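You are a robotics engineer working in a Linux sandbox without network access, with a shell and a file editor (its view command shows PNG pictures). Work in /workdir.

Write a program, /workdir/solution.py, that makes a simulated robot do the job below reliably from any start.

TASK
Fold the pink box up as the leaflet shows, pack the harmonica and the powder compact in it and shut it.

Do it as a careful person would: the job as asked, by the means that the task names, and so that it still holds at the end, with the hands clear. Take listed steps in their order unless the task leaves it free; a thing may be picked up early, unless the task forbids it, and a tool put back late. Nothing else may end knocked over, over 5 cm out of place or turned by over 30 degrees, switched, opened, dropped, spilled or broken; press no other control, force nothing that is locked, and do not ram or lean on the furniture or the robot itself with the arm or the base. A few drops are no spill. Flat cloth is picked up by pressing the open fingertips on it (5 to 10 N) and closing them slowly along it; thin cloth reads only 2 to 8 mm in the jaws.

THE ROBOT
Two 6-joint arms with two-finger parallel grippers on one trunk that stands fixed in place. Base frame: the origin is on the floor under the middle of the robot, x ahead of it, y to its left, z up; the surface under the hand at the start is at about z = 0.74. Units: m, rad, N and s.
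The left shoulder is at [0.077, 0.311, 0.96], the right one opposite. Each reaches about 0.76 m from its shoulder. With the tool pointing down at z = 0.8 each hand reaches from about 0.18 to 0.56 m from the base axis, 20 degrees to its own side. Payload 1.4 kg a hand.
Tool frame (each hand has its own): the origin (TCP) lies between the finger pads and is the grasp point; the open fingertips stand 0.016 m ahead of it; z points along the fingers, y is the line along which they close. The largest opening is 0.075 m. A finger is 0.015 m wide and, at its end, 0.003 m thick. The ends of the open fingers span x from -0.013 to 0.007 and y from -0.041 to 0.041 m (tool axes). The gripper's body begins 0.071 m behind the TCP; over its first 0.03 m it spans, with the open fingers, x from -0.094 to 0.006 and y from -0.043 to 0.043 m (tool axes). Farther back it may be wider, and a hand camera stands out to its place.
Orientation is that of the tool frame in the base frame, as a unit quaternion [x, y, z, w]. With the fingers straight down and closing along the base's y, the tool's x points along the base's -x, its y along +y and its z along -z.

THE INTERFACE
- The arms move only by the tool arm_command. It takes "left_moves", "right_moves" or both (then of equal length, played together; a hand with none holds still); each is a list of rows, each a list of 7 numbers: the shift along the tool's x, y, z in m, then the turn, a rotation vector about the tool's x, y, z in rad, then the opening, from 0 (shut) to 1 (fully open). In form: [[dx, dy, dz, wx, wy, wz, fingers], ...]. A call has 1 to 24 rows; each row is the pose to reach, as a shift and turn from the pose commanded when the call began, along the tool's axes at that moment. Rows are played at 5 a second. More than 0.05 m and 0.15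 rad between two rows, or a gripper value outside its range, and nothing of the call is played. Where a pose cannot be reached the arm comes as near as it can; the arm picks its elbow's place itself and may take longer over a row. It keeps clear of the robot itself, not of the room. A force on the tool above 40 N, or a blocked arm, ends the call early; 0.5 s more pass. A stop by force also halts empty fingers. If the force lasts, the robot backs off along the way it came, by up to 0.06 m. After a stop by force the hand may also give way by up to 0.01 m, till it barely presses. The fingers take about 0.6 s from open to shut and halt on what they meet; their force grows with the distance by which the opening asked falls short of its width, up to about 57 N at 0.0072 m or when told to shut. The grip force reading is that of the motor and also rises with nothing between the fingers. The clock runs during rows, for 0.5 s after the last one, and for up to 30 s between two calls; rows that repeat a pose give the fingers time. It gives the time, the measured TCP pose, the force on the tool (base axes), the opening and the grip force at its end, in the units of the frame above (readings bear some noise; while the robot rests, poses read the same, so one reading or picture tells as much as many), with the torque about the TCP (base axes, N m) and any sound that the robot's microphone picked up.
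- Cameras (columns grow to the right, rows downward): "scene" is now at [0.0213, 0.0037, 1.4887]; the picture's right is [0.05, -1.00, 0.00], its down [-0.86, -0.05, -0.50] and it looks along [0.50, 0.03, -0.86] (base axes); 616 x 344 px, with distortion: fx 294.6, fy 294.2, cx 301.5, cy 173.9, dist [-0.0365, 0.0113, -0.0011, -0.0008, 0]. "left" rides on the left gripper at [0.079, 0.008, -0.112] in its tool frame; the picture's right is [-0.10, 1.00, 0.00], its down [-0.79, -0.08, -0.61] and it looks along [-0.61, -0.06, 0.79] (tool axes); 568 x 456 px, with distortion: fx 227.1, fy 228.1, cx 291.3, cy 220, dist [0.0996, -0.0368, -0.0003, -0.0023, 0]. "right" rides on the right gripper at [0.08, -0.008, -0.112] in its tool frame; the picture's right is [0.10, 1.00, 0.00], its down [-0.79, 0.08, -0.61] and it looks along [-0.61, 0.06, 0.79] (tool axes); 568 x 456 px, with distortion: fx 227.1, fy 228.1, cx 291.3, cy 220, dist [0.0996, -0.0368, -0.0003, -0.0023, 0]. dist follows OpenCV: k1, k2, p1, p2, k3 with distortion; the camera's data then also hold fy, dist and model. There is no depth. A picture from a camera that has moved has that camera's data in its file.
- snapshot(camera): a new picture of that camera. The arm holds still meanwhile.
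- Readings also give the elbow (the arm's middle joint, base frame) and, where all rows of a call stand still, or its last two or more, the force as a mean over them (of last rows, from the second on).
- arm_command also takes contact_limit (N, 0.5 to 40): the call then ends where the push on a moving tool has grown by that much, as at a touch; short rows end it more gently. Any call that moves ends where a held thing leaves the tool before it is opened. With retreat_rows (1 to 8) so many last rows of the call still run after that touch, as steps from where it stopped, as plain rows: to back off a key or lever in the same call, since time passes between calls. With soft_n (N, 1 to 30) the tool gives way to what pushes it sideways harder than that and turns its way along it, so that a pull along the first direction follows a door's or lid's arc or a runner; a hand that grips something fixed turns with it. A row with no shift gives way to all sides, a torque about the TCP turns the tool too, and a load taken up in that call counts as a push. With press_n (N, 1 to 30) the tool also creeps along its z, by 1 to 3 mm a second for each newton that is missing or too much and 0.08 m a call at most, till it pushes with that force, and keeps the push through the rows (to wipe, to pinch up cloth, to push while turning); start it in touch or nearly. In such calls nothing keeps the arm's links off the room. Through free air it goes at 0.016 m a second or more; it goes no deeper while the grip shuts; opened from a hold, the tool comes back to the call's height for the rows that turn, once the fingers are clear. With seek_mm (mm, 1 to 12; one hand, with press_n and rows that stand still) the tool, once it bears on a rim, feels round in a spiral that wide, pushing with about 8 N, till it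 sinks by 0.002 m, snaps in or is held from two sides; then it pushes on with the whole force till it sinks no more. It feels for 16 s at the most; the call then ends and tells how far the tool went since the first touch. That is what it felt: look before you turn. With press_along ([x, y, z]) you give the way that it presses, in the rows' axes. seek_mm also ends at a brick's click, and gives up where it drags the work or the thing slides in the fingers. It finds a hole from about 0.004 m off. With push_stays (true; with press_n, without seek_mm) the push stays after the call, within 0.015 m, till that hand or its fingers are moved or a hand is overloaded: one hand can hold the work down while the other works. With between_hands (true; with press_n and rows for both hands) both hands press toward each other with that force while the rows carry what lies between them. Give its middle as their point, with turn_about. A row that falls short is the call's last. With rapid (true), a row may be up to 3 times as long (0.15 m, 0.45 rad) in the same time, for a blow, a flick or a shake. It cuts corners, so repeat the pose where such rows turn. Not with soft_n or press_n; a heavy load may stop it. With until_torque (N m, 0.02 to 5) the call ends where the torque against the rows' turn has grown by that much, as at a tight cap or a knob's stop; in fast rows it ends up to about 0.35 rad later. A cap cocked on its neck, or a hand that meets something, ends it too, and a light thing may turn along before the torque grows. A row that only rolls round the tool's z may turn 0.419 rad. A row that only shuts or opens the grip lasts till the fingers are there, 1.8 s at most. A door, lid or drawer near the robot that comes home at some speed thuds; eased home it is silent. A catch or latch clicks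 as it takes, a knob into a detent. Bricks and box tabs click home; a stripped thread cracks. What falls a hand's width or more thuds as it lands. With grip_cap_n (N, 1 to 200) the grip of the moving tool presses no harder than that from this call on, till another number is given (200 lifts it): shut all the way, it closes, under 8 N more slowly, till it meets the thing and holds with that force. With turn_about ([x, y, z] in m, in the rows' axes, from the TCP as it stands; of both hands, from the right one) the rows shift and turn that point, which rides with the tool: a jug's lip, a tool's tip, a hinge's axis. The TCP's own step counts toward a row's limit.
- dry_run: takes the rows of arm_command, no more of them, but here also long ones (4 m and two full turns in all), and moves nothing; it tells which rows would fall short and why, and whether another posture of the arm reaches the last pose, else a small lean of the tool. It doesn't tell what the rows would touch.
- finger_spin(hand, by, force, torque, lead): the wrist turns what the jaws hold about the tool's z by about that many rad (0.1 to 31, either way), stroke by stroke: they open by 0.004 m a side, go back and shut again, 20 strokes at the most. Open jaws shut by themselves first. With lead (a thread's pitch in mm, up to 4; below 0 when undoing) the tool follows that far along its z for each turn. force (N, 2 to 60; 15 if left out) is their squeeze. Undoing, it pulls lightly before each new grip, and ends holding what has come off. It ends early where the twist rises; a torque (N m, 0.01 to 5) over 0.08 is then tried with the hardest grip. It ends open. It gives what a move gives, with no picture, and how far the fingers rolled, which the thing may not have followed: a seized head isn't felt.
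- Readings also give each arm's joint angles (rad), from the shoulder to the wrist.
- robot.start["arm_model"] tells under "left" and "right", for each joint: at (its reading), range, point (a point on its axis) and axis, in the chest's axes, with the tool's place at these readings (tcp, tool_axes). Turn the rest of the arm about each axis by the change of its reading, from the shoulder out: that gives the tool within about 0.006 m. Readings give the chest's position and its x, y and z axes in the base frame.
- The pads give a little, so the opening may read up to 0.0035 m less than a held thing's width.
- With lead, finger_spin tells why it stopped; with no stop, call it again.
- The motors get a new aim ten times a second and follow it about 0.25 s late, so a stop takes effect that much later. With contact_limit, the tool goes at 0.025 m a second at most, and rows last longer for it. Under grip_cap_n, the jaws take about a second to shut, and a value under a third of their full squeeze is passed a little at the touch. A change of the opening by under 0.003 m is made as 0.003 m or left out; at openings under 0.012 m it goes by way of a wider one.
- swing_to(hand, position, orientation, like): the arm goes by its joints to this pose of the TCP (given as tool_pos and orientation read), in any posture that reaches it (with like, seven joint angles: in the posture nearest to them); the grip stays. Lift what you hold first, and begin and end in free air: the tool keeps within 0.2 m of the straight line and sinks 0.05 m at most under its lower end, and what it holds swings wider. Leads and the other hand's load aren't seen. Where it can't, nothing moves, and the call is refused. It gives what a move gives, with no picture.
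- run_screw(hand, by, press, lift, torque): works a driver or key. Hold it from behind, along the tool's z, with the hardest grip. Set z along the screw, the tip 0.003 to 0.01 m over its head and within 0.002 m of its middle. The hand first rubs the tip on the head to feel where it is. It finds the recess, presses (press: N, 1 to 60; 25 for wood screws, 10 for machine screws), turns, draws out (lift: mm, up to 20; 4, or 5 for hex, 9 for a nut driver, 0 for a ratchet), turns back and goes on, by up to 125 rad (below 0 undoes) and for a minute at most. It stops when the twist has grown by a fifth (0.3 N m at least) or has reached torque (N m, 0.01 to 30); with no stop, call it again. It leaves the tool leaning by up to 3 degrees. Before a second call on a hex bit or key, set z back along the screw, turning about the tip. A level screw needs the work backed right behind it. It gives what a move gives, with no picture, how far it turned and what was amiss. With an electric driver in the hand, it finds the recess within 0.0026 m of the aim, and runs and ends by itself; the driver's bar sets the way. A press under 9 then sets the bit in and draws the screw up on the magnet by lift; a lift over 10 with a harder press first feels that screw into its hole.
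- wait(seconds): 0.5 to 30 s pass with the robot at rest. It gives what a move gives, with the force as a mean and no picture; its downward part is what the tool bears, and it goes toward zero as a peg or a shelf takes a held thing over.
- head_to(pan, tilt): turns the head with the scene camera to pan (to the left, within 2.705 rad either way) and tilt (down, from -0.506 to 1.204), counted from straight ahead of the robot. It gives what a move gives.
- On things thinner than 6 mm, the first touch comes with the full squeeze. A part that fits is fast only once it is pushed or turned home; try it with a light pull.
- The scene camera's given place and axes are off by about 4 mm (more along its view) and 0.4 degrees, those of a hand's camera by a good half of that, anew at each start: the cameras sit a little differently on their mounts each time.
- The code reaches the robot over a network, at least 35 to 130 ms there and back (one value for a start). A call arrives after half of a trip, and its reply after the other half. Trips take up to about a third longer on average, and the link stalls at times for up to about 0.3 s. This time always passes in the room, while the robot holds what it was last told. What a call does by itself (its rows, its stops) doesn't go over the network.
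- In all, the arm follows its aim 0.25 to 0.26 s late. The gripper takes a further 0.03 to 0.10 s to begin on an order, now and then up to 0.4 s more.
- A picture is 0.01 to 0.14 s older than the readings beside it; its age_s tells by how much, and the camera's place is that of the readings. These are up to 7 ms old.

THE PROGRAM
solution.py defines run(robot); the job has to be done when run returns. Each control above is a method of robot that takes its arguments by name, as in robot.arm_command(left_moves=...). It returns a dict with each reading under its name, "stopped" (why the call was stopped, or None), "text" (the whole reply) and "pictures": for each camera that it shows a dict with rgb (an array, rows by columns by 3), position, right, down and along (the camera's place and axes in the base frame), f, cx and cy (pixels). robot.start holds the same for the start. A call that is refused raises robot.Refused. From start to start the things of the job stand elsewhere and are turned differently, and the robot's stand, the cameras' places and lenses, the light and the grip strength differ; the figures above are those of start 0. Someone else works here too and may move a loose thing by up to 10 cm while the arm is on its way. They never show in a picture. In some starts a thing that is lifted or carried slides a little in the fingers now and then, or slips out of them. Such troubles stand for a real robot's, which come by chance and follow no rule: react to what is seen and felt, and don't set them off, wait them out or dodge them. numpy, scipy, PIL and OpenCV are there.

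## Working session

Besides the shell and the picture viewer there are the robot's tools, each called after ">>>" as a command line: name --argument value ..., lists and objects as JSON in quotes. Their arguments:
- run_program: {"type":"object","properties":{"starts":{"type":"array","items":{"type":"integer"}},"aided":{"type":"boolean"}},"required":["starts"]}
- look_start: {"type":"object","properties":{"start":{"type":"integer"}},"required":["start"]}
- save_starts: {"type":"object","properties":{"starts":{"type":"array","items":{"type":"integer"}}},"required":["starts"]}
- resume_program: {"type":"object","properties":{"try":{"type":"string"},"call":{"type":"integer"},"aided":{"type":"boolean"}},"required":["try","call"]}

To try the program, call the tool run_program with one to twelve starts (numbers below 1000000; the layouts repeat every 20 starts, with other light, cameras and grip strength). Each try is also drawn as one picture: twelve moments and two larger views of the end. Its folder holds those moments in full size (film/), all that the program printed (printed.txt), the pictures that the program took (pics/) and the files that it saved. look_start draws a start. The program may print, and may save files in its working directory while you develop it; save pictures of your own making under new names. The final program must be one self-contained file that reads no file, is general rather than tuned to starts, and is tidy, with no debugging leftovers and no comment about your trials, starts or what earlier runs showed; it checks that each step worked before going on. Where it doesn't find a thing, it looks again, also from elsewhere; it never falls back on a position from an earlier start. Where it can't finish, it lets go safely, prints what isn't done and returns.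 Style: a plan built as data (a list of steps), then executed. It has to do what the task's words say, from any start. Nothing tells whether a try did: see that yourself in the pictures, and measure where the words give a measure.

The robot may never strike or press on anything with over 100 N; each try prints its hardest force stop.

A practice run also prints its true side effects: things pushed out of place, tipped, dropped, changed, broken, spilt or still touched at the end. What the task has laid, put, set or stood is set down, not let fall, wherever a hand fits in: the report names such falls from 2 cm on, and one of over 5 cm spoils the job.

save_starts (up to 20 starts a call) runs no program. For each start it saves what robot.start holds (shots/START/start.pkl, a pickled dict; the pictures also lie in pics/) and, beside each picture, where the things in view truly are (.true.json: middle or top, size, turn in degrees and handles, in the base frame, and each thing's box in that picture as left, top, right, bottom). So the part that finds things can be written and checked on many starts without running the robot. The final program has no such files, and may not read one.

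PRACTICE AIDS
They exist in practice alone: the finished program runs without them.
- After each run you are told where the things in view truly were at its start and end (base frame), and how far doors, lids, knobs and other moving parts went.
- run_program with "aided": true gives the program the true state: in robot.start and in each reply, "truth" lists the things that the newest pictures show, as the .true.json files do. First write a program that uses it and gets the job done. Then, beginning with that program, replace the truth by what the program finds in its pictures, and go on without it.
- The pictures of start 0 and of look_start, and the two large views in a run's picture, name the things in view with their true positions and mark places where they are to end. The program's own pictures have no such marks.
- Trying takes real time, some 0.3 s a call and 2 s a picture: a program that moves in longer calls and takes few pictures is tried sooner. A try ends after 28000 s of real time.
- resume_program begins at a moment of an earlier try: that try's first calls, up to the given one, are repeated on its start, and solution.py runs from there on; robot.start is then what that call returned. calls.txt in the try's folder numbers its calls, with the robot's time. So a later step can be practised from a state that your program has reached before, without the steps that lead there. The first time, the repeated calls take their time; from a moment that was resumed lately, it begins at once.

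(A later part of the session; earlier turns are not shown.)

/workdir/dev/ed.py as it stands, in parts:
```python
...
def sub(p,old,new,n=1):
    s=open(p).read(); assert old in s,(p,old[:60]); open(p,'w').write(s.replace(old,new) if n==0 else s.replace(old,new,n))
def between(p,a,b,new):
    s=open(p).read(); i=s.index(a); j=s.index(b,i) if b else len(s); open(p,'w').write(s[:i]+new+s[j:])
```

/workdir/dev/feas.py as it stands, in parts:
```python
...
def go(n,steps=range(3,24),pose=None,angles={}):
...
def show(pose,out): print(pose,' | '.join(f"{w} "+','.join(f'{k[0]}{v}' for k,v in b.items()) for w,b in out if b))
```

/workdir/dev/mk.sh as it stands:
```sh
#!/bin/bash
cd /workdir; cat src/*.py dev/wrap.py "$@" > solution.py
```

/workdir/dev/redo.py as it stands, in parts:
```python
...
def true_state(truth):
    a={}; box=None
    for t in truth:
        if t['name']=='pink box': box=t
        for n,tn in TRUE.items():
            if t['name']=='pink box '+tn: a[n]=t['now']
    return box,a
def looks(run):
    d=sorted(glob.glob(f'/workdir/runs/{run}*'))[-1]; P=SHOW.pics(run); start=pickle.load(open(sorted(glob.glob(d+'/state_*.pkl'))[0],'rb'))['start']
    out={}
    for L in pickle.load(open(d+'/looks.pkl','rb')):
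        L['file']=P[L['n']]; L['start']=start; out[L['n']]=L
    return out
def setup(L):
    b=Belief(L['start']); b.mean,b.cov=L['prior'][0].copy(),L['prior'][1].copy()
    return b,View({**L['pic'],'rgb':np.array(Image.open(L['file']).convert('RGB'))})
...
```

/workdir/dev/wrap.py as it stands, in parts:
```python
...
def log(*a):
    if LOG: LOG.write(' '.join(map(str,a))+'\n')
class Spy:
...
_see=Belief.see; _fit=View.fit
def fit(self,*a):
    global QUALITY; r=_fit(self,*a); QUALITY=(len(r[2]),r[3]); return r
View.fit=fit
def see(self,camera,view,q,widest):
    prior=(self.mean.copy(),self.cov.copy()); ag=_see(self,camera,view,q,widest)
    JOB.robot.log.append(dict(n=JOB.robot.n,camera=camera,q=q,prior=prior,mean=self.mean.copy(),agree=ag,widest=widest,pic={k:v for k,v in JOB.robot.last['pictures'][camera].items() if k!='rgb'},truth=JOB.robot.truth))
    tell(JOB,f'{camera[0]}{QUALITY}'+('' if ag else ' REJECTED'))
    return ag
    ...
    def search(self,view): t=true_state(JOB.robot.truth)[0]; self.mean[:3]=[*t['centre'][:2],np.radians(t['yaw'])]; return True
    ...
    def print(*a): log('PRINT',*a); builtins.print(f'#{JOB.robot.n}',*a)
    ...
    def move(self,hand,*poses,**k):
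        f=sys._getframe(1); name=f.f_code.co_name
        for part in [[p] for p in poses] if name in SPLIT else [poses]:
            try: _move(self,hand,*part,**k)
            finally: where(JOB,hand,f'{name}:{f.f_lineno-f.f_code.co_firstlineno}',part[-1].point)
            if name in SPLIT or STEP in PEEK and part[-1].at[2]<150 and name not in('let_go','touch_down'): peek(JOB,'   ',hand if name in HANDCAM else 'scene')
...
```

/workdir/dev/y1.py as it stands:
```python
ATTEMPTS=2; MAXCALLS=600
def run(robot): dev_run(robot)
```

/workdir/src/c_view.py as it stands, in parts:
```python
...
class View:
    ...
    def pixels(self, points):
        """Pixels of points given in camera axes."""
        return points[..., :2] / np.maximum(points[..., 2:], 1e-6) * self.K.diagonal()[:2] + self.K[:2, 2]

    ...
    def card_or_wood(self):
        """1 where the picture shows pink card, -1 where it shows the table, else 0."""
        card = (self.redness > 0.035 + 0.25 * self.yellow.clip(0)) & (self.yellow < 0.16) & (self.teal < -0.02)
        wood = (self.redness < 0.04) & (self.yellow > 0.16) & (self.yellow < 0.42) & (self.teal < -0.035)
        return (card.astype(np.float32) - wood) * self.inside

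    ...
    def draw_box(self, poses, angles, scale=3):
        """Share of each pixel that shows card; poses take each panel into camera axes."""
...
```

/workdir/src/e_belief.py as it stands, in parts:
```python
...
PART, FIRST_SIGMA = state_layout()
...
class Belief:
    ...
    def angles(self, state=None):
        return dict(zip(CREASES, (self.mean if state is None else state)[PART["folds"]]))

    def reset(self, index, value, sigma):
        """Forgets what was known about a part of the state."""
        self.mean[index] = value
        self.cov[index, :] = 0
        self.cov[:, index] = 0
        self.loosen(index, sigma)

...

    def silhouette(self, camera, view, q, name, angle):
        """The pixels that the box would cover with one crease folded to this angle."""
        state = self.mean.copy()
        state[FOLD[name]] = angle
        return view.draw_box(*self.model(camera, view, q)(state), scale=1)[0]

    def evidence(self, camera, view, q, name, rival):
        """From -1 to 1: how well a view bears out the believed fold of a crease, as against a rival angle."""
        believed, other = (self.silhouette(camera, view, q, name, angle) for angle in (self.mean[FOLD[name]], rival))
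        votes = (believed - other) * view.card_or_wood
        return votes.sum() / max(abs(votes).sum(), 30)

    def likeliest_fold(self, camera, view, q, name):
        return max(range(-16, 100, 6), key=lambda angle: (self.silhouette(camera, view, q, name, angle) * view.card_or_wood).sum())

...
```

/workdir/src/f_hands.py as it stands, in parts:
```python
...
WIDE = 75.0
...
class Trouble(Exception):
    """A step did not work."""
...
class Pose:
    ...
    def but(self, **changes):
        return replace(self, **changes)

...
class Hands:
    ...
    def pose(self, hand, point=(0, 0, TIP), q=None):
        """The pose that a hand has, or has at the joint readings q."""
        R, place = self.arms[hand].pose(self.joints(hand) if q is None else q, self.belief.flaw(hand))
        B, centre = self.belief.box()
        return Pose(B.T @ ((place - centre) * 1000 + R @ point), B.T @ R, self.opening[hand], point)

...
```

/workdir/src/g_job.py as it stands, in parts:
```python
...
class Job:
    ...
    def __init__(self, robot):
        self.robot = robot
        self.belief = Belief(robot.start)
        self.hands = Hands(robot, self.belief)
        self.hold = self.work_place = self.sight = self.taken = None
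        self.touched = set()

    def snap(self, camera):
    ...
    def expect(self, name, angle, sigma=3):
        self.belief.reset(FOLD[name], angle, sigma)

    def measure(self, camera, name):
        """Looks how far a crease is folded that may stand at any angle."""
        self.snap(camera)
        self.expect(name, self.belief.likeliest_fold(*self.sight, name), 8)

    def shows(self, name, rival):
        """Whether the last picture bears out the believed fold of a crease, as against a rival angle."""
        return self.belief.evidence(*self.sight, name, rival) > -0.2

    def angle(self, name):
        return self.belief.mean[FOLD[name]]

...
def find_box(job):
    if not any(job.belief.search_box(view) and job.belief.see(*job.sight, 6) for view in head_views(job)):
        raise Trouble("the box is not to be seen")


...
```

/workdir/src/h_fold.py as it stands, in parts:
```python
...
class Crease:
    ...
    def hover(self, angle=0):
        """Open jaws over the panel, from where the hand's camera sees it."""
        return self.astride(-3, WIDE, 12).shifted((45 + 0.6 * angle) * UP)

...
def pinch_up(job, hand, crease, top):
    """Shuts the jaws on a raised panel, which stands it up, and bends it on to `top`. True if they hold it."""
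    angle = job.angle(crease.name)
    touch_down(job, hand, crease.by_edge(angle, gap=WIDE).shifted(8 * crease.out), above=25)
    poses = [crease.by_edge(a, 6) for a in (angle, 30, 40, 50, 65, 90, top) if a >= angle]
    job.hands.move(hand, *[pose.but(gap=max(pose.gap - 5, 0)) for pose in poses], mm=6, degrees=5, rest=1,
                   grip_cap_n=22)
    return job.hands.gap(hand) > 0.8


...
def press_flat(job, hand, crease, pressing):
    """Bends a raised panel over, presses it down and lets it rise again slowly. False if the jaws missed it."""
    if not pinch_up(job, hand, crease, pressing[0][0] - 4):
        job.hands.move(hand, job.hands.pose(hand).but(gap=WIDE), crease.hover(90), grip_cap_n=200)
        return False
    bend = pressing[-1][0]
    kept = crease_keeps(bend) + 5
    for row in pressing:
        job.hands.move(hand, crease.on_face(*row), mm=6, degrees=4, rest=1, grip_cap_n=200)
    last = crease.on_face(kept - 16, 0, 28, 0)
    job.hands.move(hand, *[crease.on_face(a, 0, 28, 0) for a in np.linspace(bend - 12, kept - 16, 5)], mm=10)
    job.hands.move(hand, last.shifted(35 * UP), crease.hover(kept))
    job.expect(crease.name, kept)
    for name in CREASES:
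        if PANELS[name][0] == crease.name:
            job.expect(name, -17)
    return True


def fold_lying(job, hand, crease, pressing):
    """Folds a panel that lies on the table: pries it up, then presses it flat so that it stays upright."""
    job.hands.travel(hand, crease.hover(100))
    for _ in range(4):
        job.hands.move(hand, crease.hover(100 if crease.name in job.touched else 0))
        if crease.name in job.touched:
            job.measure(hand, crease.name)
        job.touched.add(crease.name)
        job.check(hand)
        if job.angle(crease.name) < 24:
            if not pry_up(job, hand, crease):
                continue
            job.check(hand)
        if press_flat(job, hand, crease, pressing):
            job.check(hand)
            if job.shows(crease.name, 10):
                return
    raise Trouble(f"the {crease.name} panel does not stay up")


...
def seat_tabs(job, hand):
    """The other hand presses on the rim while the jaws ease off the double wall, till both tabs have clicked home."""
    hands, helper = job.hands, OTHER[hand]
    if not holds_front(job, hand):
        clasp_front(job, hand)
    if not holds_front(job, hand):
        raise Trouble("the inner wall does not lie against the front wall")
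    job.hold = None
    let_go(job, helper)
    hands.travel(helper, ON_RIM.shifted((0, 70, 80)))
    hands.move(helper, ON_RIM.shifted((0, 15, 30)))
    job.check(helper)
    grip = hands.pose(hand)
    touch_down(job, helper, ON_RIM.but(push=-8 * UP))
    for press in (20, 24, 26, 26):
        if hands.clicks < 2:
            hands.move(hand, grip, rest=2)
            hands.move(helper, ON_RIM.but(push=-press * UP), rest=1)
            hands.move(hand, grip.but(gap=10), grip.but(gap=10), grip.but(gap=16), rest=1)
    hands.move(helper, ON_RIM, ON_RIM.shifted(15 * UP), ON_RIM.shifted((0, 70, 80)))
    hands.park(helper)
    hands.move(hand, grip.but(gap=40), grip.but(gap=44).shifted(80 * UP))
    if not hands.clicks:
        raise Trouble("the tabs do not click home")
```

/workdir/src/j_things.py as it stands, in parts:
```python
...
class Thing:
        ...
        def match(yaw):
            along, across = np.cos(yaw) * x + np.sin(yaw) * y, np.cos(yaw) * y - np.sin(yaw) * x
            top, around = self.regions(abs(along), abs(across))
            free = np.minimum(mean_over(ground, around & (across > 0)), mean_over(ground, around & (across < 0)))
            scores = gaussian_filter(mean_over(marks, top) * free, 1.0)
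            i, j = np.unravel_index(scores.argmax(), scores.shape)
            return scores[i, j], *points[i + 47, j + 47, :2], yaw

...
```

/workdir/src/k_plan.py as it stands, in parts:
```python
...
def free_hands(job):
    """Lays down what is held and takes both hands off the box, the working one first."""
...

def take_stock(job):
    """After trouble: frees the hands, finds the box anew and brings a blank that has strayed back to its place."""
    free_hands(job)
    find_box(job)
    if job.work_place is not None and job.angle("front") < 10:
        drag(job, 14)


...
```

```bash
cd /workdir && awk '/^== 5/{p=1} /^== 7/{p=0} p' runs/097_start59/log.txt | cut -c1-170 | grep -v "pry_up\|let_go\|touch_down"
```

```text
== 5 fold the near side up @52 t=69.7
#63 fold_lying:4 l at [-68  41  47] off [ 1  1 -1] o [0 0 0] F [ 0 -3  1] gap 75.1 g0
#64 l(159, 170) box(374,17,20) err[-3.4 -1.8  0. ]
#78 l(127, 175) box(374,17,20) err[-4.3 -1.2 -0. ] s-=14/14
#82 pinch_up:5 l at [-32  37  26] off [ 11  -3 -21] o [-2 -4 -2] F [-4  4  2] gap 0.0 g0
#83 press_flat:3 l at [-69  38 102] off [ 1 -2  0] o [-1  0  0] F [ 2 -3 -2] gap 74.8 g0
#84 fold_lying:4 l at [-69  41 107] off [ 1  1 -1] o [0 0 0] F [ 0  0 -3] gap 74.8 g0
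    likeliest_fold 8
#86 l(187, 257) box(374,17,20) err[-3.5 -1.4 -0. ]
#100 l(104, 167) box(375,18,20) err[-3.5 -3.1 -0. ] s-=20/14
#104 pinch_up:5 l at [-33  38  23] off [ 10  -2 -23] o [-2 -4 -2] F [-6  7  2] gap 0.0 g0
#105 press_flat:3 l at [-70  37 103] off [ 0 -3  1] o [-1  0  0] F [ 2 -7 -1] gap 74.5 g0
#106 fold_lying:4 l at [-70  41 108] off [0 1 0] o [0 0 0] F [ 1 -1 -2] gap 74.5 g0
    likeliest_fold 74
#108 l(24, 200) REJECTED box(403,23,12) err[-31.5  -8.1   8. ] s-=21/74
#109 s(41, 94) box(403,23,12) err[-31.7  -1.8   9.2] s-=21/74
#112 pinch_up:5 l at [-32  36  26] off [ 12  -4 -20] o [-2 -3 -2] F [-1 -1  1] gap 17.5 g0
#113 press_flat:8 l at [-26  33   3] off [ 24  -7 -32] o [-3 -7 -3] F [-9  4 11] gap 0.0 g45
#114 press_flat:8 l at [-36  33  11] off [ 11  -7 -21] o [-2 -4 -2] F [-9  2 14] gap 13.0 g0
#115 press_flat:8 l at [-41  34  10] off [  2  -6 -16] o [-1 -1 -1] F [-7 -3 16] gap 25.4 g0
#116 press_flat:8 l at [-45  34   4] off [ -5  -6 -17] o [-1  1 -1] F [-6 -5 16] gap 27.8 g0
#117 press_flat:10 l at [-97  39  45] off [ 0 -1  0] o [0 0 0] F [ 2 -3 -1] gap 28.4 g0
#118 press_flat:11 l at [-68  39 101] off [ 2 -1  1] o [0 0 0] F [ 2 -4 -2] gap 75.1 g0
#119 l(17, 247) REJECTED box(411,24,10) err[-39.7  -2.8  11.2] s-=16/87 fe-=0/-17 be-=0/-17
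#120 s(42, 77) box(411,24,10) err[-41.5  -1.   11.6] s-=16/87 fe-=0/-17 be-=0/-17
    evidence 0.59
== 6 fold the far side up @120 t=178.9
#122 fold_lying:4 l at [72 44 49] off [ 2 -1  1] o [0 0 0] F [-2  3  2] gap 75.1 g0
#123 l(10, 246) REJECTED box(411,24,10) err[-41.5  -1.   11.6] fe-=0/-17 be-=0/-17 s-=16/87
#124 s(54, 305) REJECTED box(411,24,10) err[-41.5  -1.   11.6] fe-=0/-17 be-=0/-17 s-=16/87
PRINT Trouble while trying to fold the far side up: the box is not where it was
#131 s(391, 483) box(411,24,10) err[-2.6 -0.5 -0.5] be-=0/-17
#134 s(358, 445) box(411,24,10) err[-2.7 -0.6 -0.5] fe-=0/-17 s-=16/87 be-=0/-17
#139 both[ -6   1 -13] l at [ -6 171   2] off [-9  3 -1] o [1 1 0] F [ 7 -1 12] gap 0.0 g45
#139 both[-2  0 -5] r at [ -51 -120    5] off [-5  0  2] o [0 1 0] F [1 0 5] gap 0.0 g45
#140 both[ -6   0 -13] l at [-25 173   2] off [-5  3 -1] o [1 1 0] F [ 6  0 10] gap 0.0 g44
#140 both[-2  0 -5] r at [ -55 -121    4] off [-3  0  1] o [0 1 0] F [ 2 -1  6] gap 0.0 g44
#141 both[ -5   0 -13] l at [-44 173   2] off [-3  3 -1] o [0 0 0] F [ 7  0 10] gap 0.0 g45
#141 both[-2  0 -5] r at [ -59 -121    4] off [-2  0  1] o [0 1 0] F [ 2 -1  4] gap 0.0 g44
#142 both[0 0 0] l at [-43 173   3] off [2 0 1] o [ 0 -1  0] F [ 0  0 -1] gap 0.0 g44
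#142 both[0 0 0] r at [ -58 -121    6] off [1 0 1] o [0 0 0] F [-3  1  2] gap 0.0 g44
#143 both[0 0 0] l at [-44 176  64] off [-2  3  1] o [0 0 0] F [ 0  0 -2] gap 0.0 g44
#143 both[0 0 0] r at [ -58 -122   64] off [ 0  0 -2] o [0 0 0] F [-3  1 -2] gap 0.0 g45
#144 s(290, 371) box(375,22,18) err[-2.3 -0.6 -0. ] fe-=0/-17 be-=0/-17 s-=16/87
#155 fold_lying:4 l at [ 72  43 109] off [ 3 -2  1] o [0 0 0] F [-3  3  0] gap 74.8 g0
    likeliest_fold -4
#157 l(240, 312) box(375,22,18) err[-2.2 -0.3 -0.3] fe-=0/-17 s-=16/88 be-=0/-17
#171 l(96, 153) box(374,22,18) err[-1.8 -0.   0.2] s+=13/14 fe-=0/-17 s-=16/88 be-=0/-17
#175 pinch_up:5 l at [49 57 58] off [ 6 12 12] o [ 2 -3  2] F [ 1  3 11] gap 15.9 g18
#176 press_flat:8 l at [33 49 32] off [-17   4  -3] o [1 2 0] F [-1  0 22] gap 2.4 g58
#177 press_flat:8 l at [34 49 27] off [-13   4  -5] o [1 2 0] F [ 2 -1 20] gap 14.9 g6
#178 press_flat:8 l at [32 51 23] off [-11   6  -3] o [1 1 0] F [ 2  0 21] gap 25.1 g4
#179 press_flat:8 l at [30 51 20] off [-9  6 -1] o [2 1 0] F [ 2  1 26] gap 28.4 g2
#180 press_flat:10 l at [99 45 45] off [1 0 0] o [0 0 0] F [-5  5  2] gap 28.1 g0
#181 press_flat:11 l at [ 69  45 100] off [0 0 0] o [0 0 0] F [-7  6  0] gap 74.8 g0
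#182 l(100, 172) box(370,22,19) err[-3.2  1.2 -0.7] s+=87/86 be+=-17/-17 fe-=0/-17 fe+=-17/-17 s-=16/88 be-=0/-17
    evidence 0.99
```

```bash
cd /workdir && cat > dev/e13.py <<'E'
from redo import *
import re
for run in sys.argv[1:]:
    d=sorted(glob.glob(f'/workdir/runs/{run}*'))[-1]; lines=open(d+'/log.txt').read().split('\n'); LK=looks(run); name=None
    for i,l in enumerate(lines):
        if l.startswith('=='): name={'near side':'side-','far side':'side+','near wing':'wing-','far wing':'wing+','the flap':'flap'}.get((re.findall('near side|far side|near wing|far wing|the flap',l)+[0])[0])
        m=re.match(r'#(\d+) l\(',l)
        if m and name and re.search('press_flat:1[0-9]',lines[i-1]):
            L=LK[int(m[1])]
            if not L['agree']: continue
            b,v=setup(L); b.mean=L['mean']; box,a=true_state(L['truth'])
            sc=[(b.silhouette('left',v,L['q'],name,an)*v.card_or_wood).sum() for an in range(-16,120,3)]
            print(run,m[1],name,'true %.0f fit %.0f likeliest %d'%(a.get(name,-99),b.angles()[name],-16+3*np.argmax(sc)),'ev65 %.2f'%b.evidence('left',v,L['q'],name,b.angles()[name]-22),flush=True)
E
cd dev; export OMP_NUM_THREADS=1; (python3 e13.py 097_start43 097_start48 097_start51 097_start53 097_start55 097_start57 097_start59 097_start54 097_start58 > /tmp/a1.txt &  python3 e13.py 083_start30 083_start32 081_start7 081_start3 083_start29 083_start21 083_start22 083_start25 083_start26 083_start36 > /tmp/a2.txt; wait); cat /tmp/a1.txt /tmp/a2.txt | sort -k3,3 -k5,5n | awk '{printf "%s %s/%s/%s/%s | ", $3,$5,$7,$9,$11} END{print ""}'
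```

```text
flap 73/75/74/0.94 | flap 75/77/74/0.95 | flap 75/77/77/0.95 | flap 77/78/113/0.94 | side+ 66/87/104/0.50 | side+ 84/87/119/0.90 | side+ 86/88/110/0.98 | side+ 86/87/86/0.98 | side+ 86/89/119/0.93 | side+ 86/87/86/0.98 | side+ 86/88/89/0.99 | side+ 87/87/86/1.00 | side+ 87/87/86/0.98 | side+ 87/86/86/0.98 | side+ 87/86/86/0.99 | side+ 87/87/86/0.99 | side+ 87/86/86/0.98 | side+ 87/87/83/0.92 | side+ 87/87/86/0.99 | side+ 87/86/86/0.98 | side+ 88/87/80/0.70 | side- 17/87/14/-0.85 | side- 70/87/113/0.83 | side- 70/87/113/0.88 | side- 72/87/77/0.66 | side- 81/88/83/0.90 | side- 85/87/119/0.94 | side- 86/88/86/0.98 | side- 86/87/86/0.95 | side- 86/88/86/0.98 | side- 86/87/86/0.99 | side- 86/87/86/0.99 | side- 86/87/113/0.95 | side- 87/87/86/0.96 | side- 87/88/86/0.99 | side- 87/87/86/0.98 | side- 87/87/83/0.93 | side- 88/87/83/0.84 | side- 89/87/83/0.77 | wing+ 97/98/77/0.76 | wing+ 98/98/77/0.47 | wing+ 99/98/80/0.81 | wing+ 99/98/77/0.00 | wing- 98/98/113/1.00 | wing- 98/98/95/1.00 | wing- 99/98/119/1.00 | wing- 99/98/113/1.00 | 
```

```bash
cd /workdir && python3 - <<'E'
exec(open('dev/ed.py').read())
sub('src/h_fold.py','''mm=6, degrees=5, rest=1,
                   grip_cap_n=22)''','mm=6, degrees=5, rest=1)')
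sub('src/h_fold.py','job.hands.pose(hand).but(gap=WIDE), crease.hover(90), grip_cap_n=200)','job.hands.pose(hand).but(gap=WIDE), crease.hover(90))')
sub('src/h_fold.py','mm=6, degrees=4, rest=1, grip_cap_n=200)','mm=6, degrees=4, rest=1)')
sub('src/h_fold.py','''        job.hands.move(hand, crease.hover(100 if crease.name in job.touched else 0))
        if crease.name in job.touched:
            job.measure(hand, crease.name)
        job.touched.add(crease.name)
''','''        job.hands.move(hand, crease.hover(job.angle(crease.name)))
''')
sub('src/h_fold.py','''                return
    raise Trouble(f"the {crease.name} panel''','''                return
        job.expect(crease.name, 18, 8)
    raise Trouble(f"the {crease.name} panel''')
sub('src/g_job.py','        self.touched = set()\n','')
between('src/g_job.py','    def measure(self','    def shows','''    def measure(self, name):
        """Takes from the last picture how far a crease is folded that may stand at any angle."""
        self.expect(name, self.belief.likeliest_fold(*self.sight, name), 8)

''')
sub('src/g_job.py','job.belief.see(*job.sight, 6)','job.belief.see(*job.sight, 6, 0.3)')
between('src/e_belief.py','    def see(self','    def silhouette','''    def see(self, camera, view, q, widest, most_bare=0.125):
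        """Takes in a view of the box, whose outline is sought within so many pixels.

        False if too little of the outline is found, or if too large a share of the fitted box shows bare table."""
        self.reset(PART["slack"], 0, FIRST_SIGMA[PART["slack"]])
        model, reaches = self.model(camera, view, q), [reach for reach in (32, 24, 16, 10, 6, 4, 3, 3) if reach <= widest]
        mean, cov, agree, sought = view.fit(model, self.mean, self.cov, reaches)
        covered = view.card_or_wood[view.draw_box(*model(mean), scale=1)[0] > 0.5]
        if len(agree) < max(25, 0.38 * sought) or (covered < 0).sum() > most_bare * (covered != 0).sum():
            return False
        self.mean, self.cov = mean, cov
        return True

''')
sub('src/e_belief.py','range(-16, 100, 6)','range(2, 90, 6)')
between('src/k_plan.py','def take_stock','    if job.work_place','''def take_stock(job, step):
    """After trouble: frees the hands, sees anew how the box lies and brings a blank that has strayed back."""
    free_hands(job)
    find_box(job)
    for argument in step.arguments:
        if isinstance(argument, Crease):
            job.measure(argument.name)
''')
sub('src/k_plan.py','take_stock(job)\n','take_stock(job, step)\n')
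sub('dev/wrap.py','def see(self,camera,view,q,widest):','def see(self,camera,view,q,widest,*a):')
sub('dev/wrap.py','_see(self,camera,view,q,widest)','_see(self,camera,view,q,widest,*a)')
E
dev/mk.sh dev/y1.py; cd dev; OMP_NUM_THREADS=1 timeout 500 python3 -c "
from feas import *
G['MAXCALLS']=1e9
show(8,go(8,range(3,21)))
"; cd ..; for s in 43 48 53 54 55 57 58; do echo "-- $s"; awk '/^== 14/{p=1} /^== 16/{p=0} p' runs/097_start$s/log.txt | grep -E "click|Trouble|STOP|seat_tabs:1[789]" | cut -c1-150; done
```

```text
8 13 c16
-- 43
#356 seat_tabs:17 l at [ 63 -69  63] off [1 2 0] o [ 1 -1  0] F [ 0  1 20] gap 0.0 g44
  #357 ! heard: click, click
#357 seat_tabs:18 r at [-30 -69  14] off [-1 -1  0] o [0 0 0] F [ 2  0 -1] gap 15.3 g0
#358 seat_tabs:19 l at [ 62  -2 142] off [ 0 -1 -1] o [0 0 0] F [ 3 -6  0] gap 0.0 g44
-- 48
  #305 STOP stopped in row 2 (right hand): the held thing left the tool; the commanded pose is now the measured one
#324 seat_tabs:17 l at [ 61 -69  62] off [-1  2 -1] o [1 0 0] F [-1  1 20] gap 0.0 g44
  #325 ! heard: click, click
#325 seat_tabs:18 r at [-30 -68  17] off [1 0 1] o [0 0 0] F [-1  0  0] gap 15.8 g0
#326 seat_tabs:19 l at [ 63   0 142] off [ 1  1 -1] o [0 0 0] F [ 5 -4  0] gap 0.0 g44
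-- 53
#295 seat_tabs:17 l at [ 62 -68  61] off [ 0  3 -2] o [1 0 0] F [ 2 -2 20] gap 0.0 g44
#296 seat_tabs:18 r at [-30 -70  11] off [0 1 0] o [0 0 0] F [1 0 0] gap 15.7 g0
#298 seat_tabs:17 l at [ 63 -67  61] off [ 1  4 -2] o [1 0 0] F [ 0 -1 20] gap 0.0 g44
#299 seat_tabs:18 r at [-30 -70  11] off [0 0 0] o [0 0 0] F [ 0 -1  1] gap 15.3 g0
#301 seat_tabs:17 l at [ 62 -68  61] off [ 0  3 -2] o [1 0 0] F [ 0  0 19] gap 0.0 g44
#302 seat_tabs:18 r at [-30 -71  11] off [0 0 0] o [0 0 0] F [0 0 0] gap 15.3 g0
#304 seat_tabs:17 l at [ 63 -67  61] off [ 1  4 -2] o [1 0 0] F [ 0  0 20] gap 0.0 g44
  #305 ! heard: click, click
#305 seat_tabs:18 r at [-30 -71  10] off [-1  0 -1] o [0 0 0] F [0 0 1] gap 15.5 g0
#306 seat_tabs:19 l at [ 63   0 141] off [ 1  1 -2] o [0 0 0] F [ 3 -4  0] gap 0.0 g44
-- 54
#353 seat_tabs:17 l at [ 61 -70  60] off [-1  1 -3] o [1 0 0] F [ 2 -2 20] gap 0.0 g42
  #354 ! heard: click, click
#354 seat_tabs:18 r at [-33 -73  16] off [ 0 -1  0] o [0 0 0] F [ 1  1 -2] gap 15.5 g0
#355 seat_tabs:19 l at [ 61  -1 143] off [-1  0  0] o [0 0 0] F [ 4 -4 -1] gap 0.0 g42
-- 55
  #325 STOP stopped in row 1 (right hand): the held thing left the tool; the commanded pose is now the measured one
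  #327 STOP stopped in row 1 (right hand): the held thing left the tool; the commanded pose is now the measured one
#345 seat_tabs:17 l at [ 60 -67  64] off [-2  4  1] o [1 0 0] F [ 1  0 22] gap 0.0 g44
  #346 ! heard: click, click
#346 seat_tabs:18 r at [-27 -69  16] off [1 0 1] o [0 0 0] F [-1  0 -2] gap 15.4 g0
#347 seat_tabs:19 l at [ 62   0 141] off [ 0  1 -2] o [0 0 0] F [ 5 -5  0] gap 0.0 g45
-- 57
  #315 STOP stopped in row 2 (right hand): the held thing left the tool; the commanded pose is now the measured one
#334 seat_tabs:17 l at [ 62 -67  65] off [0 4 2] o [1 0 0] F [-1  3 22] gap 0.0 g45
  #335 ! heard: click, click
#335 seat_tabs:18 r at [-28 -67  16] off [ 1 -1  0] o [0 0 0] F [-1  0  0] gap 15.4 g0
#336 seat_tabs:19 l at [ 58   0 137] off [-4  1 -6] o [1 0 0] F [ 4 -4  0] gap 0.0 g45
-- 58
#297 seat_tabs:17 l at [ 62 -69  60] off [ 0  2 -3] o [1 0 0] F [-2  3 18] gap 0.0 g38
  #298 ! heard: click, click
#298 seat_tabs:18 r at [-33 -70  21] off [1 1 2] o [0 0 0] F [-1 -1 -2] gap 15.7 g0
#299 seat_tabs:19 l at [ 62  -1 141] off [ 0  0 -2] o [0 0 0] F [ 3 -4 -1] gap 0.0 g38
```

```bash
cd /workdir && sed -i 's/for press in (20, 24, 26, 26):/for press in (20, 24, 26, 26, 26):/' src/h_fold.py && dev/mk.sh dev/y1.py
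```

```text
(no output)
```

>>> run_program --starts '[43,47,48,51,53,54,55,57,58,59]' --aided true

```text
start 43: the program ran to its end; ended at 760 s after 435 calls; force stops 0; side effects: none; picture: runs/098_start43/film.png
truly, at the start (base frame, m): pink box middle [0.347, -0.032, 0.741], turned -8.0 degrees; harmonica middle [0.588, 0.159, 0.749], turned -125.0 degrees; pink box inside top [0.347, -0.031, 0.743], turned -8.0 degrees; powder compact middle [0.582, -0.267, 0.748], turned -119.0 degrees; cedar block middle [0.295, -0.535, 0.779], turned -73.0 degrees; brush middle [0.37, -0.535, 0.784], turned -88.0 degrees; folded grey shorts middle [0.336, -0.532, 0.763], turned -89.0 degrees; cedar ring middle [0.335, 0.405, 0.79], turned -81.0 degrees; folded black shorts middle [0.323, -0.542, 0.747], turned -91.0 degrees; folded orange t-shirt middle [0.336, 0.41, 0.771], turned -89.0 degrees; folded red t-shirt middle [0.335, 0.402, 0.75], turned -91.0 degrees; green t-shirt middle [0.57, -0.501, 0.776], its own corners (two of the hem, then the upper outer ends) [[0.491, -0.505, 0.745], [0.563, -0.497, 0.745], [0.619, -0.599, 0.745], [0.515, -0.424, 0.745]], the middle of its top edge [0.654, -0.524, 0.749], 21% lying open; pink box lid flap middle [0.389, 0.268, 0.741], turned to 0.0 degrees (shut 90.0, open 0.0); white tray middle [0.567, -0.51, 0.765], turned -90.0 degrees; pink box left lid wing middle [0.278, 0.19, 0.741], turned to 0.0 degrees (shut 90.0, open 0.0); blue shorts middle [0.571, 0.38, 0.775], its own corners (two of the hem, then the upper outer ends) [[0.522, 0.396, 0.745], [0.564, 0.28, 0.745], [0.605, 0.329, 0.745], [0.602, 0.373, 0.745]], the middle of its top edge [0.665, 0.409, 0.749], 26% lying open
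truly, at the end (base frame, m): pink box middle [0.377, -0.138, 0.741], turned -5.0 degrees; harmonica middle [0.376, -0.113, 0.752], turned 175.0 degrees; powder compact middle [0.375, -0.163, 0.751], turned -13.0 degrees; cedar ring middle [0.335, 0.405, 0.79], turned -81.0 degrees; folded orange t-shirt middle [0.336, 0.41, 0.771], turned -89.0 degrees; folded red t-shirt middle [0.335, 0.402, 0.75], turned -91.0 degrees; pink box wall top middle [0.371, -0.211, 0.801], turned to 89.7 degrees (shut 90.0, open 0.0); pink box left front ear middle [0.319, -0.207, 0.771], turned to 89.6 degrees (shut 90.0, open 0.0); pink box front wall middle [0.371, -0.215, 0.771], turned to 89.5 degrees (shut 90.0, open 0.0); cedar block middle [0.295, -0.535, 0.779], turned -73.0 degrees; pink box lid flap middle [0.372, -0.203, 0.775], turned to 87.6 degrees (shut 90.0, open 0.0); pink box inner wall middle [0.371, -0.207, 0.771], turned to 89.6 degrees (shut 90.0, open 0.0); brush middle [0.37, -0.535, 0.784], turned -88.0 degrees; folded grey shorts middle [0.336, -0.532, 0.763], turned -89.0 degrees; folded black shorts middle [0.323, -0.542, 0.747], turned -91.0 degrees; pink box lid middle [0.378, -0.131, 0.8], turned to 92.2 degrees (shut 90.0, open 0.0)
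truly, parts that move: pink box lid flap turns from 90 (shut) to 0 (open) degrees: 0 at the start, 0 to 140.4 on the way, 87.6 at the end; pink box left lid wing turns from 90 (shut) to 0 (open) degrees: 0 at the start, 0 to 172 on the way, 96.5 at the end; pink box inner wall turns from 90 (shut) to 0 (open) degrees: -0 at the start, -0 to 105.5 on the way, 89.6 at the end; pink box wall top turns from 90 (shut) to 0 (open) degrees: -0 at the start, -0.7 to 97.8 on the way, 89.7 at the end; pink box front wall turns from 90 (shut) to 0 (open) degrees: -0 at the start, -0.3 to 90.8 on the way, 89.5 at the end; pink box lid turns from 90 (shut) to 0 (open) degrees: 0 at the start, -3 to 93 on the way, 92.2 at the end; pink box back wall turns from 90 (shut) to 0 (open) degrees: -0 at the start, -1.5 to 90.5 on the way, 87.9 at the end; pink box left back ear turns from 90 (shut) to 0 (open) degrees: 0 at the start, -28.6 to 172.1 on the way, 90.5 at the end
#434 reached the end 434

start 47: the program ran to its end; ended at 780 s after 454 calls; force stops 1, the hardest at 40 N; side effects: none; picture: runs/098_start47/film.png
truly, at the start (base frame, m): pink box middle [0.341, 0.164, 0.741], turned 8.0 degrees; harmonica middle [0.581, 0.31, 0.749], turned -76.0 degrees; pink box inside top [0.341, 0.165, 0.743], turned 8.0 degrees; powder compact middle [0.593, -0.073, 0.748], turned -75.0 degrees; cedar block middle [0.295, -0.335, 0.779], turned -73.0 degrees; brush middle [0.37, -0.335, 0.784], turned -88.0 degrees; pink box left back ear middle [0.217, 0.251, 0.741], turned to 0.0 degrees (shut 90.0, open 0.0); pink box back wall middle [0.326, 0.269, 0.741], turned to -0.0 degrees (shut 90.0, open 0.0); folded grey shorts middle [0.336, -0.332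, 0.763], turned -89.0 degrees; pink box left lid wing middle [0.214, 0.359, 0.741], turned to 0.0 degrees (shut 90.0, open 0.0); pink box lid middle [0.313, 0.369, 0.741], turned to 0.0 degrees (shut 90.0, open 0.0); folded black shorts middle [0.323, -0.342, 0.747], turned -91.0 degrees; pink box left side middle [0.231, 0.149, 0.741], turned to -0.0 degrees (shut 90.0, open 0.0); pink box right back ear middle [0.437, 0.28, 0.741], turned to 0.0 degrees (shut 90.0, open 0.0); pink box right lid wing middle [0.411, 0.386, 0.741], turned to 0.0 degrees (shut 90.0, open 0.0); pink box lid flap middle [0.3, 0.465, 0.741], turned to 0.0 degrees (shut 90.0, open 0.0)
truly, at the end (base frame, m): pink box middle [0.367, 0.016, 0.741], turned -3.0 degrees; harmonica middle [0.363, 0.046, 0.752], turned -3.0 degrees; pink box inside top [0.368, 0.018, 0.743], turned -3.0 degrees; cedar block middle [0.295, -0.335, 0.779], turned -73.0 degrees; brush middle [0.37, -0.335, 0.784], turned -88.0 degrees; folded grey shorts middle [0.336, -0.332, 0.763], turned -89.0 degrees; folded black shorts middle [0.323, -0.342, 0.747], turned -91.0 degrees; cedar ring middle [0.335, 0.605, 0.79], turned -81.0 degrees; folded orange t-shirt middle [0.336, 0.61, 0.771], turned -89.0 degrees; folded red t-shirt middle [0.335, 0.602, 0.75], turned -91.0 degrees; pink box left back ear middle [0.32, 0.093, 0.771], turned to 89.6 degrees (shut 90.0, open 0.0); green t-shirt middle [0.57, -0.301, 0.776], its own corners (two of the hem, then the upper outer ends) [[0.491, -0.305, 0.745], [0.563, -0.297, 0.745], [0.619, -0.399, 0.745], [0.515, -0.224, 0.745]], the middle of its top edge [0.654, -0.324, 0.749], 21% lying open; pink box back wall middle [0.372, 0.094, 0.771], turned to 87.9 degrees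 (shut 90.0, open 0.0); white tray middle [0.567, -0.31, 0.765], turned -90.0 degrees; pink box wall top middle [0.363, -0.057, 0.8], turned to 91.6 degrees (shut 90.0, open 0.0); pink box right back ear middle [0.424, 0.087, 0.771], turned to 89.5 degrees (shut 90.0, open 0.0)
truly, parts that move: pink box left back ear turns from 90 (shut) to 0 (open) degrees: 0 at the start, -33.1 to 172.1 on the way, 89.6 at the end; pink box back wall turns from 90 (shut) to 0 (open) degrees: -0 at the start, -1.3 to 90.4 on the way, 87.9 at the end; pink box left lid wing turns from 90 (shut) to 0 (open) degrees: 0 at the start, 0 to 172 on the way, 96.4 at the end; pink box lid turns from 90 (shut) to 0 (open) degrees: 0 at the start, -2.9 to 94.1 on the way, 92.4 at the end; pink box left side turns from 90 (shut) to 0 (open) degrees: -0 at the start, -0 to 150.6 on the way, 89.6 at the end; pink box right back ear turns from 90 (shut) to 0 (open) degrees: 0 at the start, -24 to 172.1 on the way, 89.5 at the end; pink box right lid wing turns from 90 (shut) to 0 (open) degrees: 0 at the start, 0 to 172 on the way, 97.9 at the end; pink box lid flap turns from 90 (shut) to 0 (open) degrees: 0 at the start, 0 to 138.6 on the way, 87.4 at the end
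#108 Trouble while trying to fold the far side up: the left arm was stopped: stopped in row 5 (right hand): the force on the tool passed its limit at 40 N (the readings are from after the stop); the commanded pose is now the measured one
#453 reached the end 453

start 48: the program ran to its end; ended at 703 s after 412 calls; force stops 0; side effects: none; picture: runs/098_start48/film.png
truly, at the start (base frame, m): pink box middle [0.368, -0.034, 0.741], turned 27.0 degrees; harmonica middle [0.581, 0.255, 0.749], turned -178.0 degrees; pink box inside top [0.367, -0.032, 0.743], turned 27.0 degrees; powder compact middle [0.563, -0.15, 0.748], turned -111.0 degrees; cedar ring middle [0.335, 0.505, 0.79], turned -81.0 degrees; folded orange t-shirt middle [0.336, 0.51, 0.771], turned -89.0 degrees; folded red t-shirt middle [0.335, 0.502, 0.75], turned -91.0 degrees; pink box left front ear middle [0.315, -0.175, 0.741], turned to -0.0 degrees (shut 90.0, open 0.0); pink box front wall middle [0.416, -0.128, 0.741], turned to -0.0 degrees (shut 90.0, open 0.0); pink box wall top middle [0.431, -0.158, 0.741], turned to -0.0 degrees (shut 90.0, open 0.0); pink box inner wall middle [0.445, -0.187, 0.741], turned to -0.0 degrees (shut 90.0, open 0.0); pink box left side middle [0.269, -0.084, 0.741], turned to -0.0 degrees (shut 90.0, open 0.0); pink box right front ear middle [0.513, -0.075, 0.741], turned to -0.0 degrees (shut 90.0, open 0.0); pink box right side middle [0.467, 0.017, 0.741], turned to -0.0 degrees (shut 90.0, open 0.0); blue shorts middle [0.571, 0.48, 0.775], its own corners (two of the hem, then the upper outer ends) [[0.522, 0.496, 0.745], [0.564, 0.38, 0.745], [0.605, 0.428, 0.745], [0.602, 0.473, 0.745]], the middle of its top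 edge [0.665, 0.509, 0.749], 26% lying open; pink box left back ear middle [0.222, 0.008, 0.741], turned to 0.0 degrees (shut 90.0, open 0.0)
truly, at the end (base frame, m): pink box middle [0.373, -0.066, 0.741], turned -3.0 degrees; harmonica middle [0.375, -0.034, 0.752], turned 177.0 degrees; pink box inside top [0.373, -0.064, 0.743], turned -3.0 degrees; cedar block middle [0.295, -0.435, 0.779], turned -73.0 degrees; brush middle [0.37, -0.435, 0.784], turned -88.0 degrees; folded grey shorts middle [0.336, -0.432, 0.763], turned -89.0 degrees; cedar ring middle [0.335, 0.505, 0.79], turned -81.0 degrees; folded black shorts middle [0.323, -0.442, 0.747], turned -91.0 degrees; folded orange t-shirt middle [0.336, 0.51, 0.771], turned -89.0 degrees; folded red t-shirt middle [0.335, 0.502, 0.75], turned -91.0 degrees; pink box wall top middle [0.369, -0.139, 0.801], turned to 90.3 degrees (shut 90.0, open 0.0); pink box left front ear middle [0.317, -0.136, 0.771], turned to 89.6 degrees (shut 90.0, open 0.0); pink box front wall middle [0.369, -0.142, 0.771], turned to 89.5 degrees (shut 90.0, open 0.0); pink box inner wall middle [0.369, -0.135, 0.771], turned to 89.0 degrees (shut 90.0, open 0.0); pink box lid flap middle [0.369, -0.131, 0.775], turned to 87.5 degrees (shut 90.0, open 0.0); green t-shirt middle [0.57, -0.401, 0.776], its own corners (two of the hem, then the upper outer ends) [[0.491, -0.405, 0.745], [0.563, -0.397, 0.745], [0.619, -0.499, 0.745], [0.515, -0.324, 0.745]], the middle of its top edge [0.654, -0.424, 0.749], 21% lying open
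truly, parts that move: pink box left front ear turns from 90 (shut) to 0 (open) degrees: -0 at the start, -34.7 to 162 on the way, 89.6 at the end; pink box front wall turns from 90 (shut) to 0 (open) degrees: -0 at the start, -0.9 to 90.7 on the way, 89.5 at the end; pink box wall top turns from 90 (shut) to 0 (open) degrees: -0 at the start, -0.4 to 96.4 on the way, 90.3 at the end; pink box inner wall turns from 90 (shut) to 0 (open) degrees: -0 at the start, -0 to 104.3 on the way, 89 at the end; pink box left side turns from 90 (shut) to 0 (open) degrees: -0 at the start, -0 to 151.1 on the way, 89.7 at the end; pink box right front ear turns from 90 (shut) to 0 (open) degrees: -0 at the start, -33.5 to 158.9 on the way, 89.6 at the end; pink box right side turns from 90 (shut) to 0 (open) degrees: -0 at the start, -0 to 150.8 on the way, 89.7 at the end; pink box left back ear turns from 90 (shut) to 0 (open) degrees: 0 at the start, -35 to 172.1 on the way, 90.3 at the end
#411 reached the end 411

start 51: the program ran to its end; ended at 820 s after 461 calls; force stops 0; side effects: none; picture: runs/098_start51/film.png
truly, at the start (base frame, m): pink box middle [0.334, 0.03, 0.741], turned -5.0 degrees; harmonica middle [0.569, 0.133, 0.749], turned 43.0 degrees; pink box inside top [0.334, 0.032, 0.743], turned -5.0 degrees; powder compact middle [0.578, -0.184, 0.748], turned -107.0 degrees; brush middle [0.37, -0.485, 0.784], turned -88.0 degrees; cedar ring middle [0.335, 0.455, 0.79], turned -81.0 degrees; cedar block middle [0.295, -0.485, 0.779], turned -73.0 degrees; folded grey shorts middle [0.336, -0.482, 0.763], turned -89.0 degrees; folded orange t-shirt middle [0.336, 0.46, 0.771], turned -89.0 degrees; folded black shorts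 middle [0.323, -0.492, 0.747], turned -91.0 degrees; folded red t-shirt middle [0.335, 0.452, 0.75], turned -91.0 degrees; pink box lid flap middle [0.358, 0.333, 0.741], turned to 0.0 degrees (shut 90.0, open 0.0); pink box left lid wing middle [0.252, 0.248, 0.741], turned to 0.0 degrees (shut 90.0, open 0.0); green t-shirt middle [0.57, -0.451, 0.776], its own corners (two of the hem, then the upper outer ends) [[0.491, -0.455, 0.745], [0.563, -0.447, 0.745], [0.619, -0.549, 0.745], [0.515, -0.374, 0.745]], the middle of its top edge [0.654, -0.474, 0.749], 21% lying open; pink box lid middle [0.351, 0.237, 0.741], turned to -0.0 degrees (shut 90.0, open 0.0); white tray middle [0.567, -0.46, 0.765], turned -90.0 degrees
truly, at the end (base frame, m): pink box middle [0.378, -0.097, 0.741], turned -5.0 degrees; harmonica middle [0.374, -0.067, 0.752], turned -4.0 degrees; pink box inside top [0.378, -0.096, 0.743], turned -5.0 degrees; powder compact middle [0.375, -0.125, 0.751], turned -40.0 degrees; cedar ring middle [0.335, 0.455, 0.79], turned -81.0 degrees; cedar block middle [0.295, -0.485, 0.779], turned -73.0 degrees; folded orange t-shirt middle [0.336, 0.46, 0.771], turned -89.0 degrees; brush middle [0.37, -0.485, 0.784], turned -88.0 degrees; folded grey shorts middle [0.336, -0.482, 0.763], turned -89.0 degrees; folded red t-shirt middle [0.335, 0.452, 0.75], turned -91.0 degrees; folded black shorts middle [0.323, -0.492, 0.747], turned -91.0 degrees; pink box wall top middle [0.372, -0.171, 0.801], turned to 89.3 degrees (shut 90.0, open 0.0); pink box left front ear middle [0.32, -0.166, 0.771], turned to 89.6 degrees (shut 90.0, open 0.0); pink box front wall middle [0.372, -0.174, 0.771], turned to 89.5 degrees (shut 90.0, open 0.0); pink box inner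 wall middle [0.372, -0.167, 0.771], turned to 90.0 degrees (shut 90.0, open 0.0); pink box lid flap middle [0.373, -0.162, 0.774], turned to 87.3 degrees (shut 90.0, open 0.0)
truly, parts that move: pink box lid flap turns from 90 (shut) to 0 (open) degrees: 0 at the start, 0 to 140.2 on the way, 87.3 at the end; pink box left lid wing turns from 90 (shut) to 0 (open) degrees: 0 at the start, 0 to 172 on the way, 97.1 at the end; pink box lid turns from 90 (shut) to 0 (open) degrees: -0 at the start, -3.5 to 93.2 on the way, 92.5 at the end; pink box inner wall turns from 90 (shut) to 0 (open) degrees: 0 at the start, 0 to 104.8 on the way, 90 at the end; pink box wall top turns from 90 (shut) to 0 (open) degrees: 0 at the start, -0.4 to 98 on the way, 89.3 at the end; pink box right lid wing turns from 90 (shut) to 0 (open) degrees: 0 at the start, 0 to 172 on the way, 98 at the end; pink box back wall turns from 90 (shut) to 0 (open) degrees: 0 at the start, -1.2 to 90.4 on the way, 87.9 at the end; pink box left back ear turns from 90 (shut) to 0 (open) degrees: 0 at the start, -34 to 172.1 on the way, 90.5 at the end
#288 Trouble while trying to fold the near wing: the left arm was stopped: a pose is out of reach
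#460 reached the end 460

start 53: the program ran to its end; ended at 822 s after 467 calls; force stops 0; side effects: none; picture: runs/098_start53/film.png
truly, at the start (base frame, m): pink box middle [0.373, -0.082, 0.741], turned 12.0 degrees; harmonica middle [0.581, 0.203, 0.749], turned 152.0 degrees; pink box inside top [0.373, -0.08, 0.743], turned 12.0 degrees; powder compact middle [0.572, -0.249, 0.748], turned -73.0 degrees; cedar ring middle [0.335, 0.455, 0.79], turned -81.0 degrees; folded orange t-shirt middle [0.336, 0.46, 0.771], turned -89.0 degrees; cedar block middle [0.295, -0.485, 0.779], turned -73.0 degrees; folded red t-shirt middle [0.335, 0.452, 0.75], turned -91.0 degrees; brush middle [0.37, -0.485, 0.784], turned -88.0 degrees; folded grey shorts middle [0.336, -0.482, 0.763], turned -89.0 degrees; folded black shorts middle [0.323, -0.492, 0.747], turned -91.0 degrees; pink box lid flap middle [0.309, 0.215, 0.741], turned to 0.0 degrees (shut 90.0, open 0.0); blue shorts middle [0.571, 0.43, 0.775], its own corners (two of the hem, then the upper outer ends) [[0.522, 0.446, 0.745], [0.564, 0.33, 0.745], [0.605, 0.378, 0.745], [0.602, 0.423, 0.745]], the middle of its top edge [0.665, 0.459, 0.749], 26% lying open; tub middle [0.567, 0.43, 0.777], turned -90.0 degrees; pink box left front ear middle [0.286, -0.205, 0.741], turned to -0.0 degrees (shut 90.0, open 0.0); pink box inner wall middle [0.409, -0.249, 0.741], turned to -0.0 degrees (shut 90.0, open 0.0)
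truly, at the end (base frame, m): pink box middle [0.378, -0.102, 0.741], turned -4.0 degrees; harmonica middle [0.374, -0.073, 0.752], turned 175.0 degrees; powder compact middle [0.376, -0.127, 0.751], turned 54.0 degrees; cedar ring middle [0.335, 0.455, 0.79], turned -81.0 degrees; cedar block middle [0.295, -0.485, 0.779], turned -73.0 degrees; folded orange t-shirt middle [0.336, 0.46, 0.771], turned -89.0 degrees; brush middle [0.37, -0.485, 0.784], turned -88.0 degrees; folded grey shorts middle [0.336, -0.482, 0.763], turned -89.0 degrees; folded red t-shirt middle [0.335, 0.452, 0.75], turned -91.0 degrees; folded black shorts middle [0.323, -0.492, 0.747], turned -91.0 degrees; pink box wall top middle [0.373, -0.176, 0.801], turned to 89.1 degrees (shut 90.0, open 0.0); pink box left front ear middle [0.321, -0.172, 0.771], turned to 89.6 degrees (shut 90.0, open 0.0); pink box front wall middle [0.373, -0.179, 0.771], turned to 89.5 degrees (shut 90.0, open 0.0); pink box inner wall middle [0.373, -0.172, 0.771], turned to 90.2 degrees (shut 90.0, open 0.0); pink box lid flap middle [0.374, -0.168, 0.775], turned to 87.6 degrees (shut 90.0, open 0.0); pink box lid middle [0.379, -0.095, 0.8], turned to 92.3 degrees (shut 90.0, open 0.0)
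truly, parts that move: pink box lid flap turns from 90 (shut) to 0 (open) degrees: 0 at the start, 0 to 141.4 on the way, 87.6 at the end; pink box left front ear turns from 90 (shut) to 0 (open) degrees: -0 at the start, -33.3 to 162.1 on the way, 89.6 at the end; pink box inner wall turns from 90 (shut) to 0 (open) degrees: -0 at the start, -0 to 105.4 on the way, 90.2 at the end; pink box wall top turns from 90 (shut) to 0 (open) degrees: -0 at the start, -0.6 to 97.1 on the way, 89.1 at the end; pink box front wall turns from 90 (shut) to 0 (open) degrees: -0 at the start, -1.7 to 90.6 on the way, 89.5 at the end; pink box back wall turns from 90 (shut) to 0 (open) degrees: -0 at the start, -1 to 90.5 on the way, 87.9 at the end; pink box lid turns from 90 (shut) to 0 (open) degrees: 0 at the start, -4.4 to 92.8 on the way, 92.3 at the end; pink box right back ear turns from 90 (shut) to 0 (open) degrees: 0 at the start, -32.2 to 172 on the way, 89.7 at the end
#466 reached the end 466

start 54: the program ran to its end; ended at 747 s after 439 calls; force stops 0; side effects: none; picture: runs/098_start54/film.png
truly, at the start (base frame, m): pink box middle [0.357, 0.058, 0.741], turned 36.0 degrees; harmonica middle [0.548, 0.211, 0.749], turned -113.0 degrees; pink box inside top [0.356, 0.059, 0.743], turned 36.0 degrees; powder compact middle [0.597, -0.151, 0.748], turned -85.0 degrees; brush middle [0.37, -0.435, 0.784], turned -88.0 degrees; cedar block middle [0.295, -0.435, 0.779], turned -73.0 degrees; folded grey shorts middle [0.336, -0.432, 0.763], turned -89.0 degrees; folded black shorts middle [0.323, -0.442, 0.747], turned -91.0 degrees; pink box right lid wing middle [0.314, 0.287, 0.741], turned to 0.0 degrees (shut 90.0, open 0.0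); pink box right back ear middle [0.387, 0.206, 0.741], turned to 0.0 degrees (shut 90.0, open 0.0); pink box back wall middle [0.295, 0.144, 0.741], turned to -0.0 degrees (shut 90.0, open 0.0); pink box lid middle [0.236, 0.226, 0.741], turned to -0.0 degrees (shut 90.0, open 0.0); pink box right side middle [0.447, 0.123, 0.741], turned to -0.0 degrees (shut 90.0, open 0.0); pink box lid flap middle [0.179, 0.304, 0.741], turned to 0.0 degrees (shut 90.0, open 0.0); pink box left lid wing middle [0.153, 0.171, 0.741], turned to 0.0 degrees (shut 90.0, open 0.0); pink box left back ear middle [0.207, 0.076, 0.741], turned to 0.0 degrees (shut 90.0, open 0.0)
truly, at the end (base frame, m): pink box middle [0.379, -0.061, 0.741], turned -4.0 degrees; harmonica middle [0.378, -0.033, 0.752], turned 175.0 degrees; cedar block middle [0.295, -0.435, 0.779], turned -73.0 degrees; brush middle [0.37, -0.435, 0.784], turned -88.0 degrees; folded grey shorts middle [0.336, -0.432, 0.763], turned -89.0 degrees; cedar ring middle [0.335, 0.505, 0.79], turned -81.0 degrees; folded black shorts middle [0.323, -0.442, 0.747], turned -91.0 degrees; folded orange t-shirt middle [0.336, 0.51, 0.771], turned -89.0 degrees; folded red t-shirt middle [0.335, 0.502, 0.75], turned -91.0 degrees; pink box wall top middle [0.374, -0.134, 0.801], turned to 89.5 degrees (shut 90.0, open 0.0); pink box left front ear middle [0.321, -0.13, 0.771], turned to 89.6 degrees (shut 90.0, open 0.0); pink box front wall middle [0.373, -0.138, 0.771], turned to 89.5 degrees (shut 90.0, open 0.0); pink box inner wall middle [0.374, -0.131, 0.771], turned to 89.8 degrees (shut 90.0, open 0.0); pink box lid flap middle [0.374, -0.126, 0.775], turned to 87.4 degrees (shut 90.0, open 0.0); green t-shirt middle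 [0.57, -0.401, 0.776], its own corners (two of the hem, then the upper outer ends) [[0.491, -0.405, 0.745], [0.563, -0.397, 0.745], [0.619, -0.499, 0.745], [0.515, -0.324, 0.745]], the middle of its top edge [0.654, -0.424, 0.749], 21% lying open; white tray middle [0.567, -0.41, 0.765], turned -90.0 degrees
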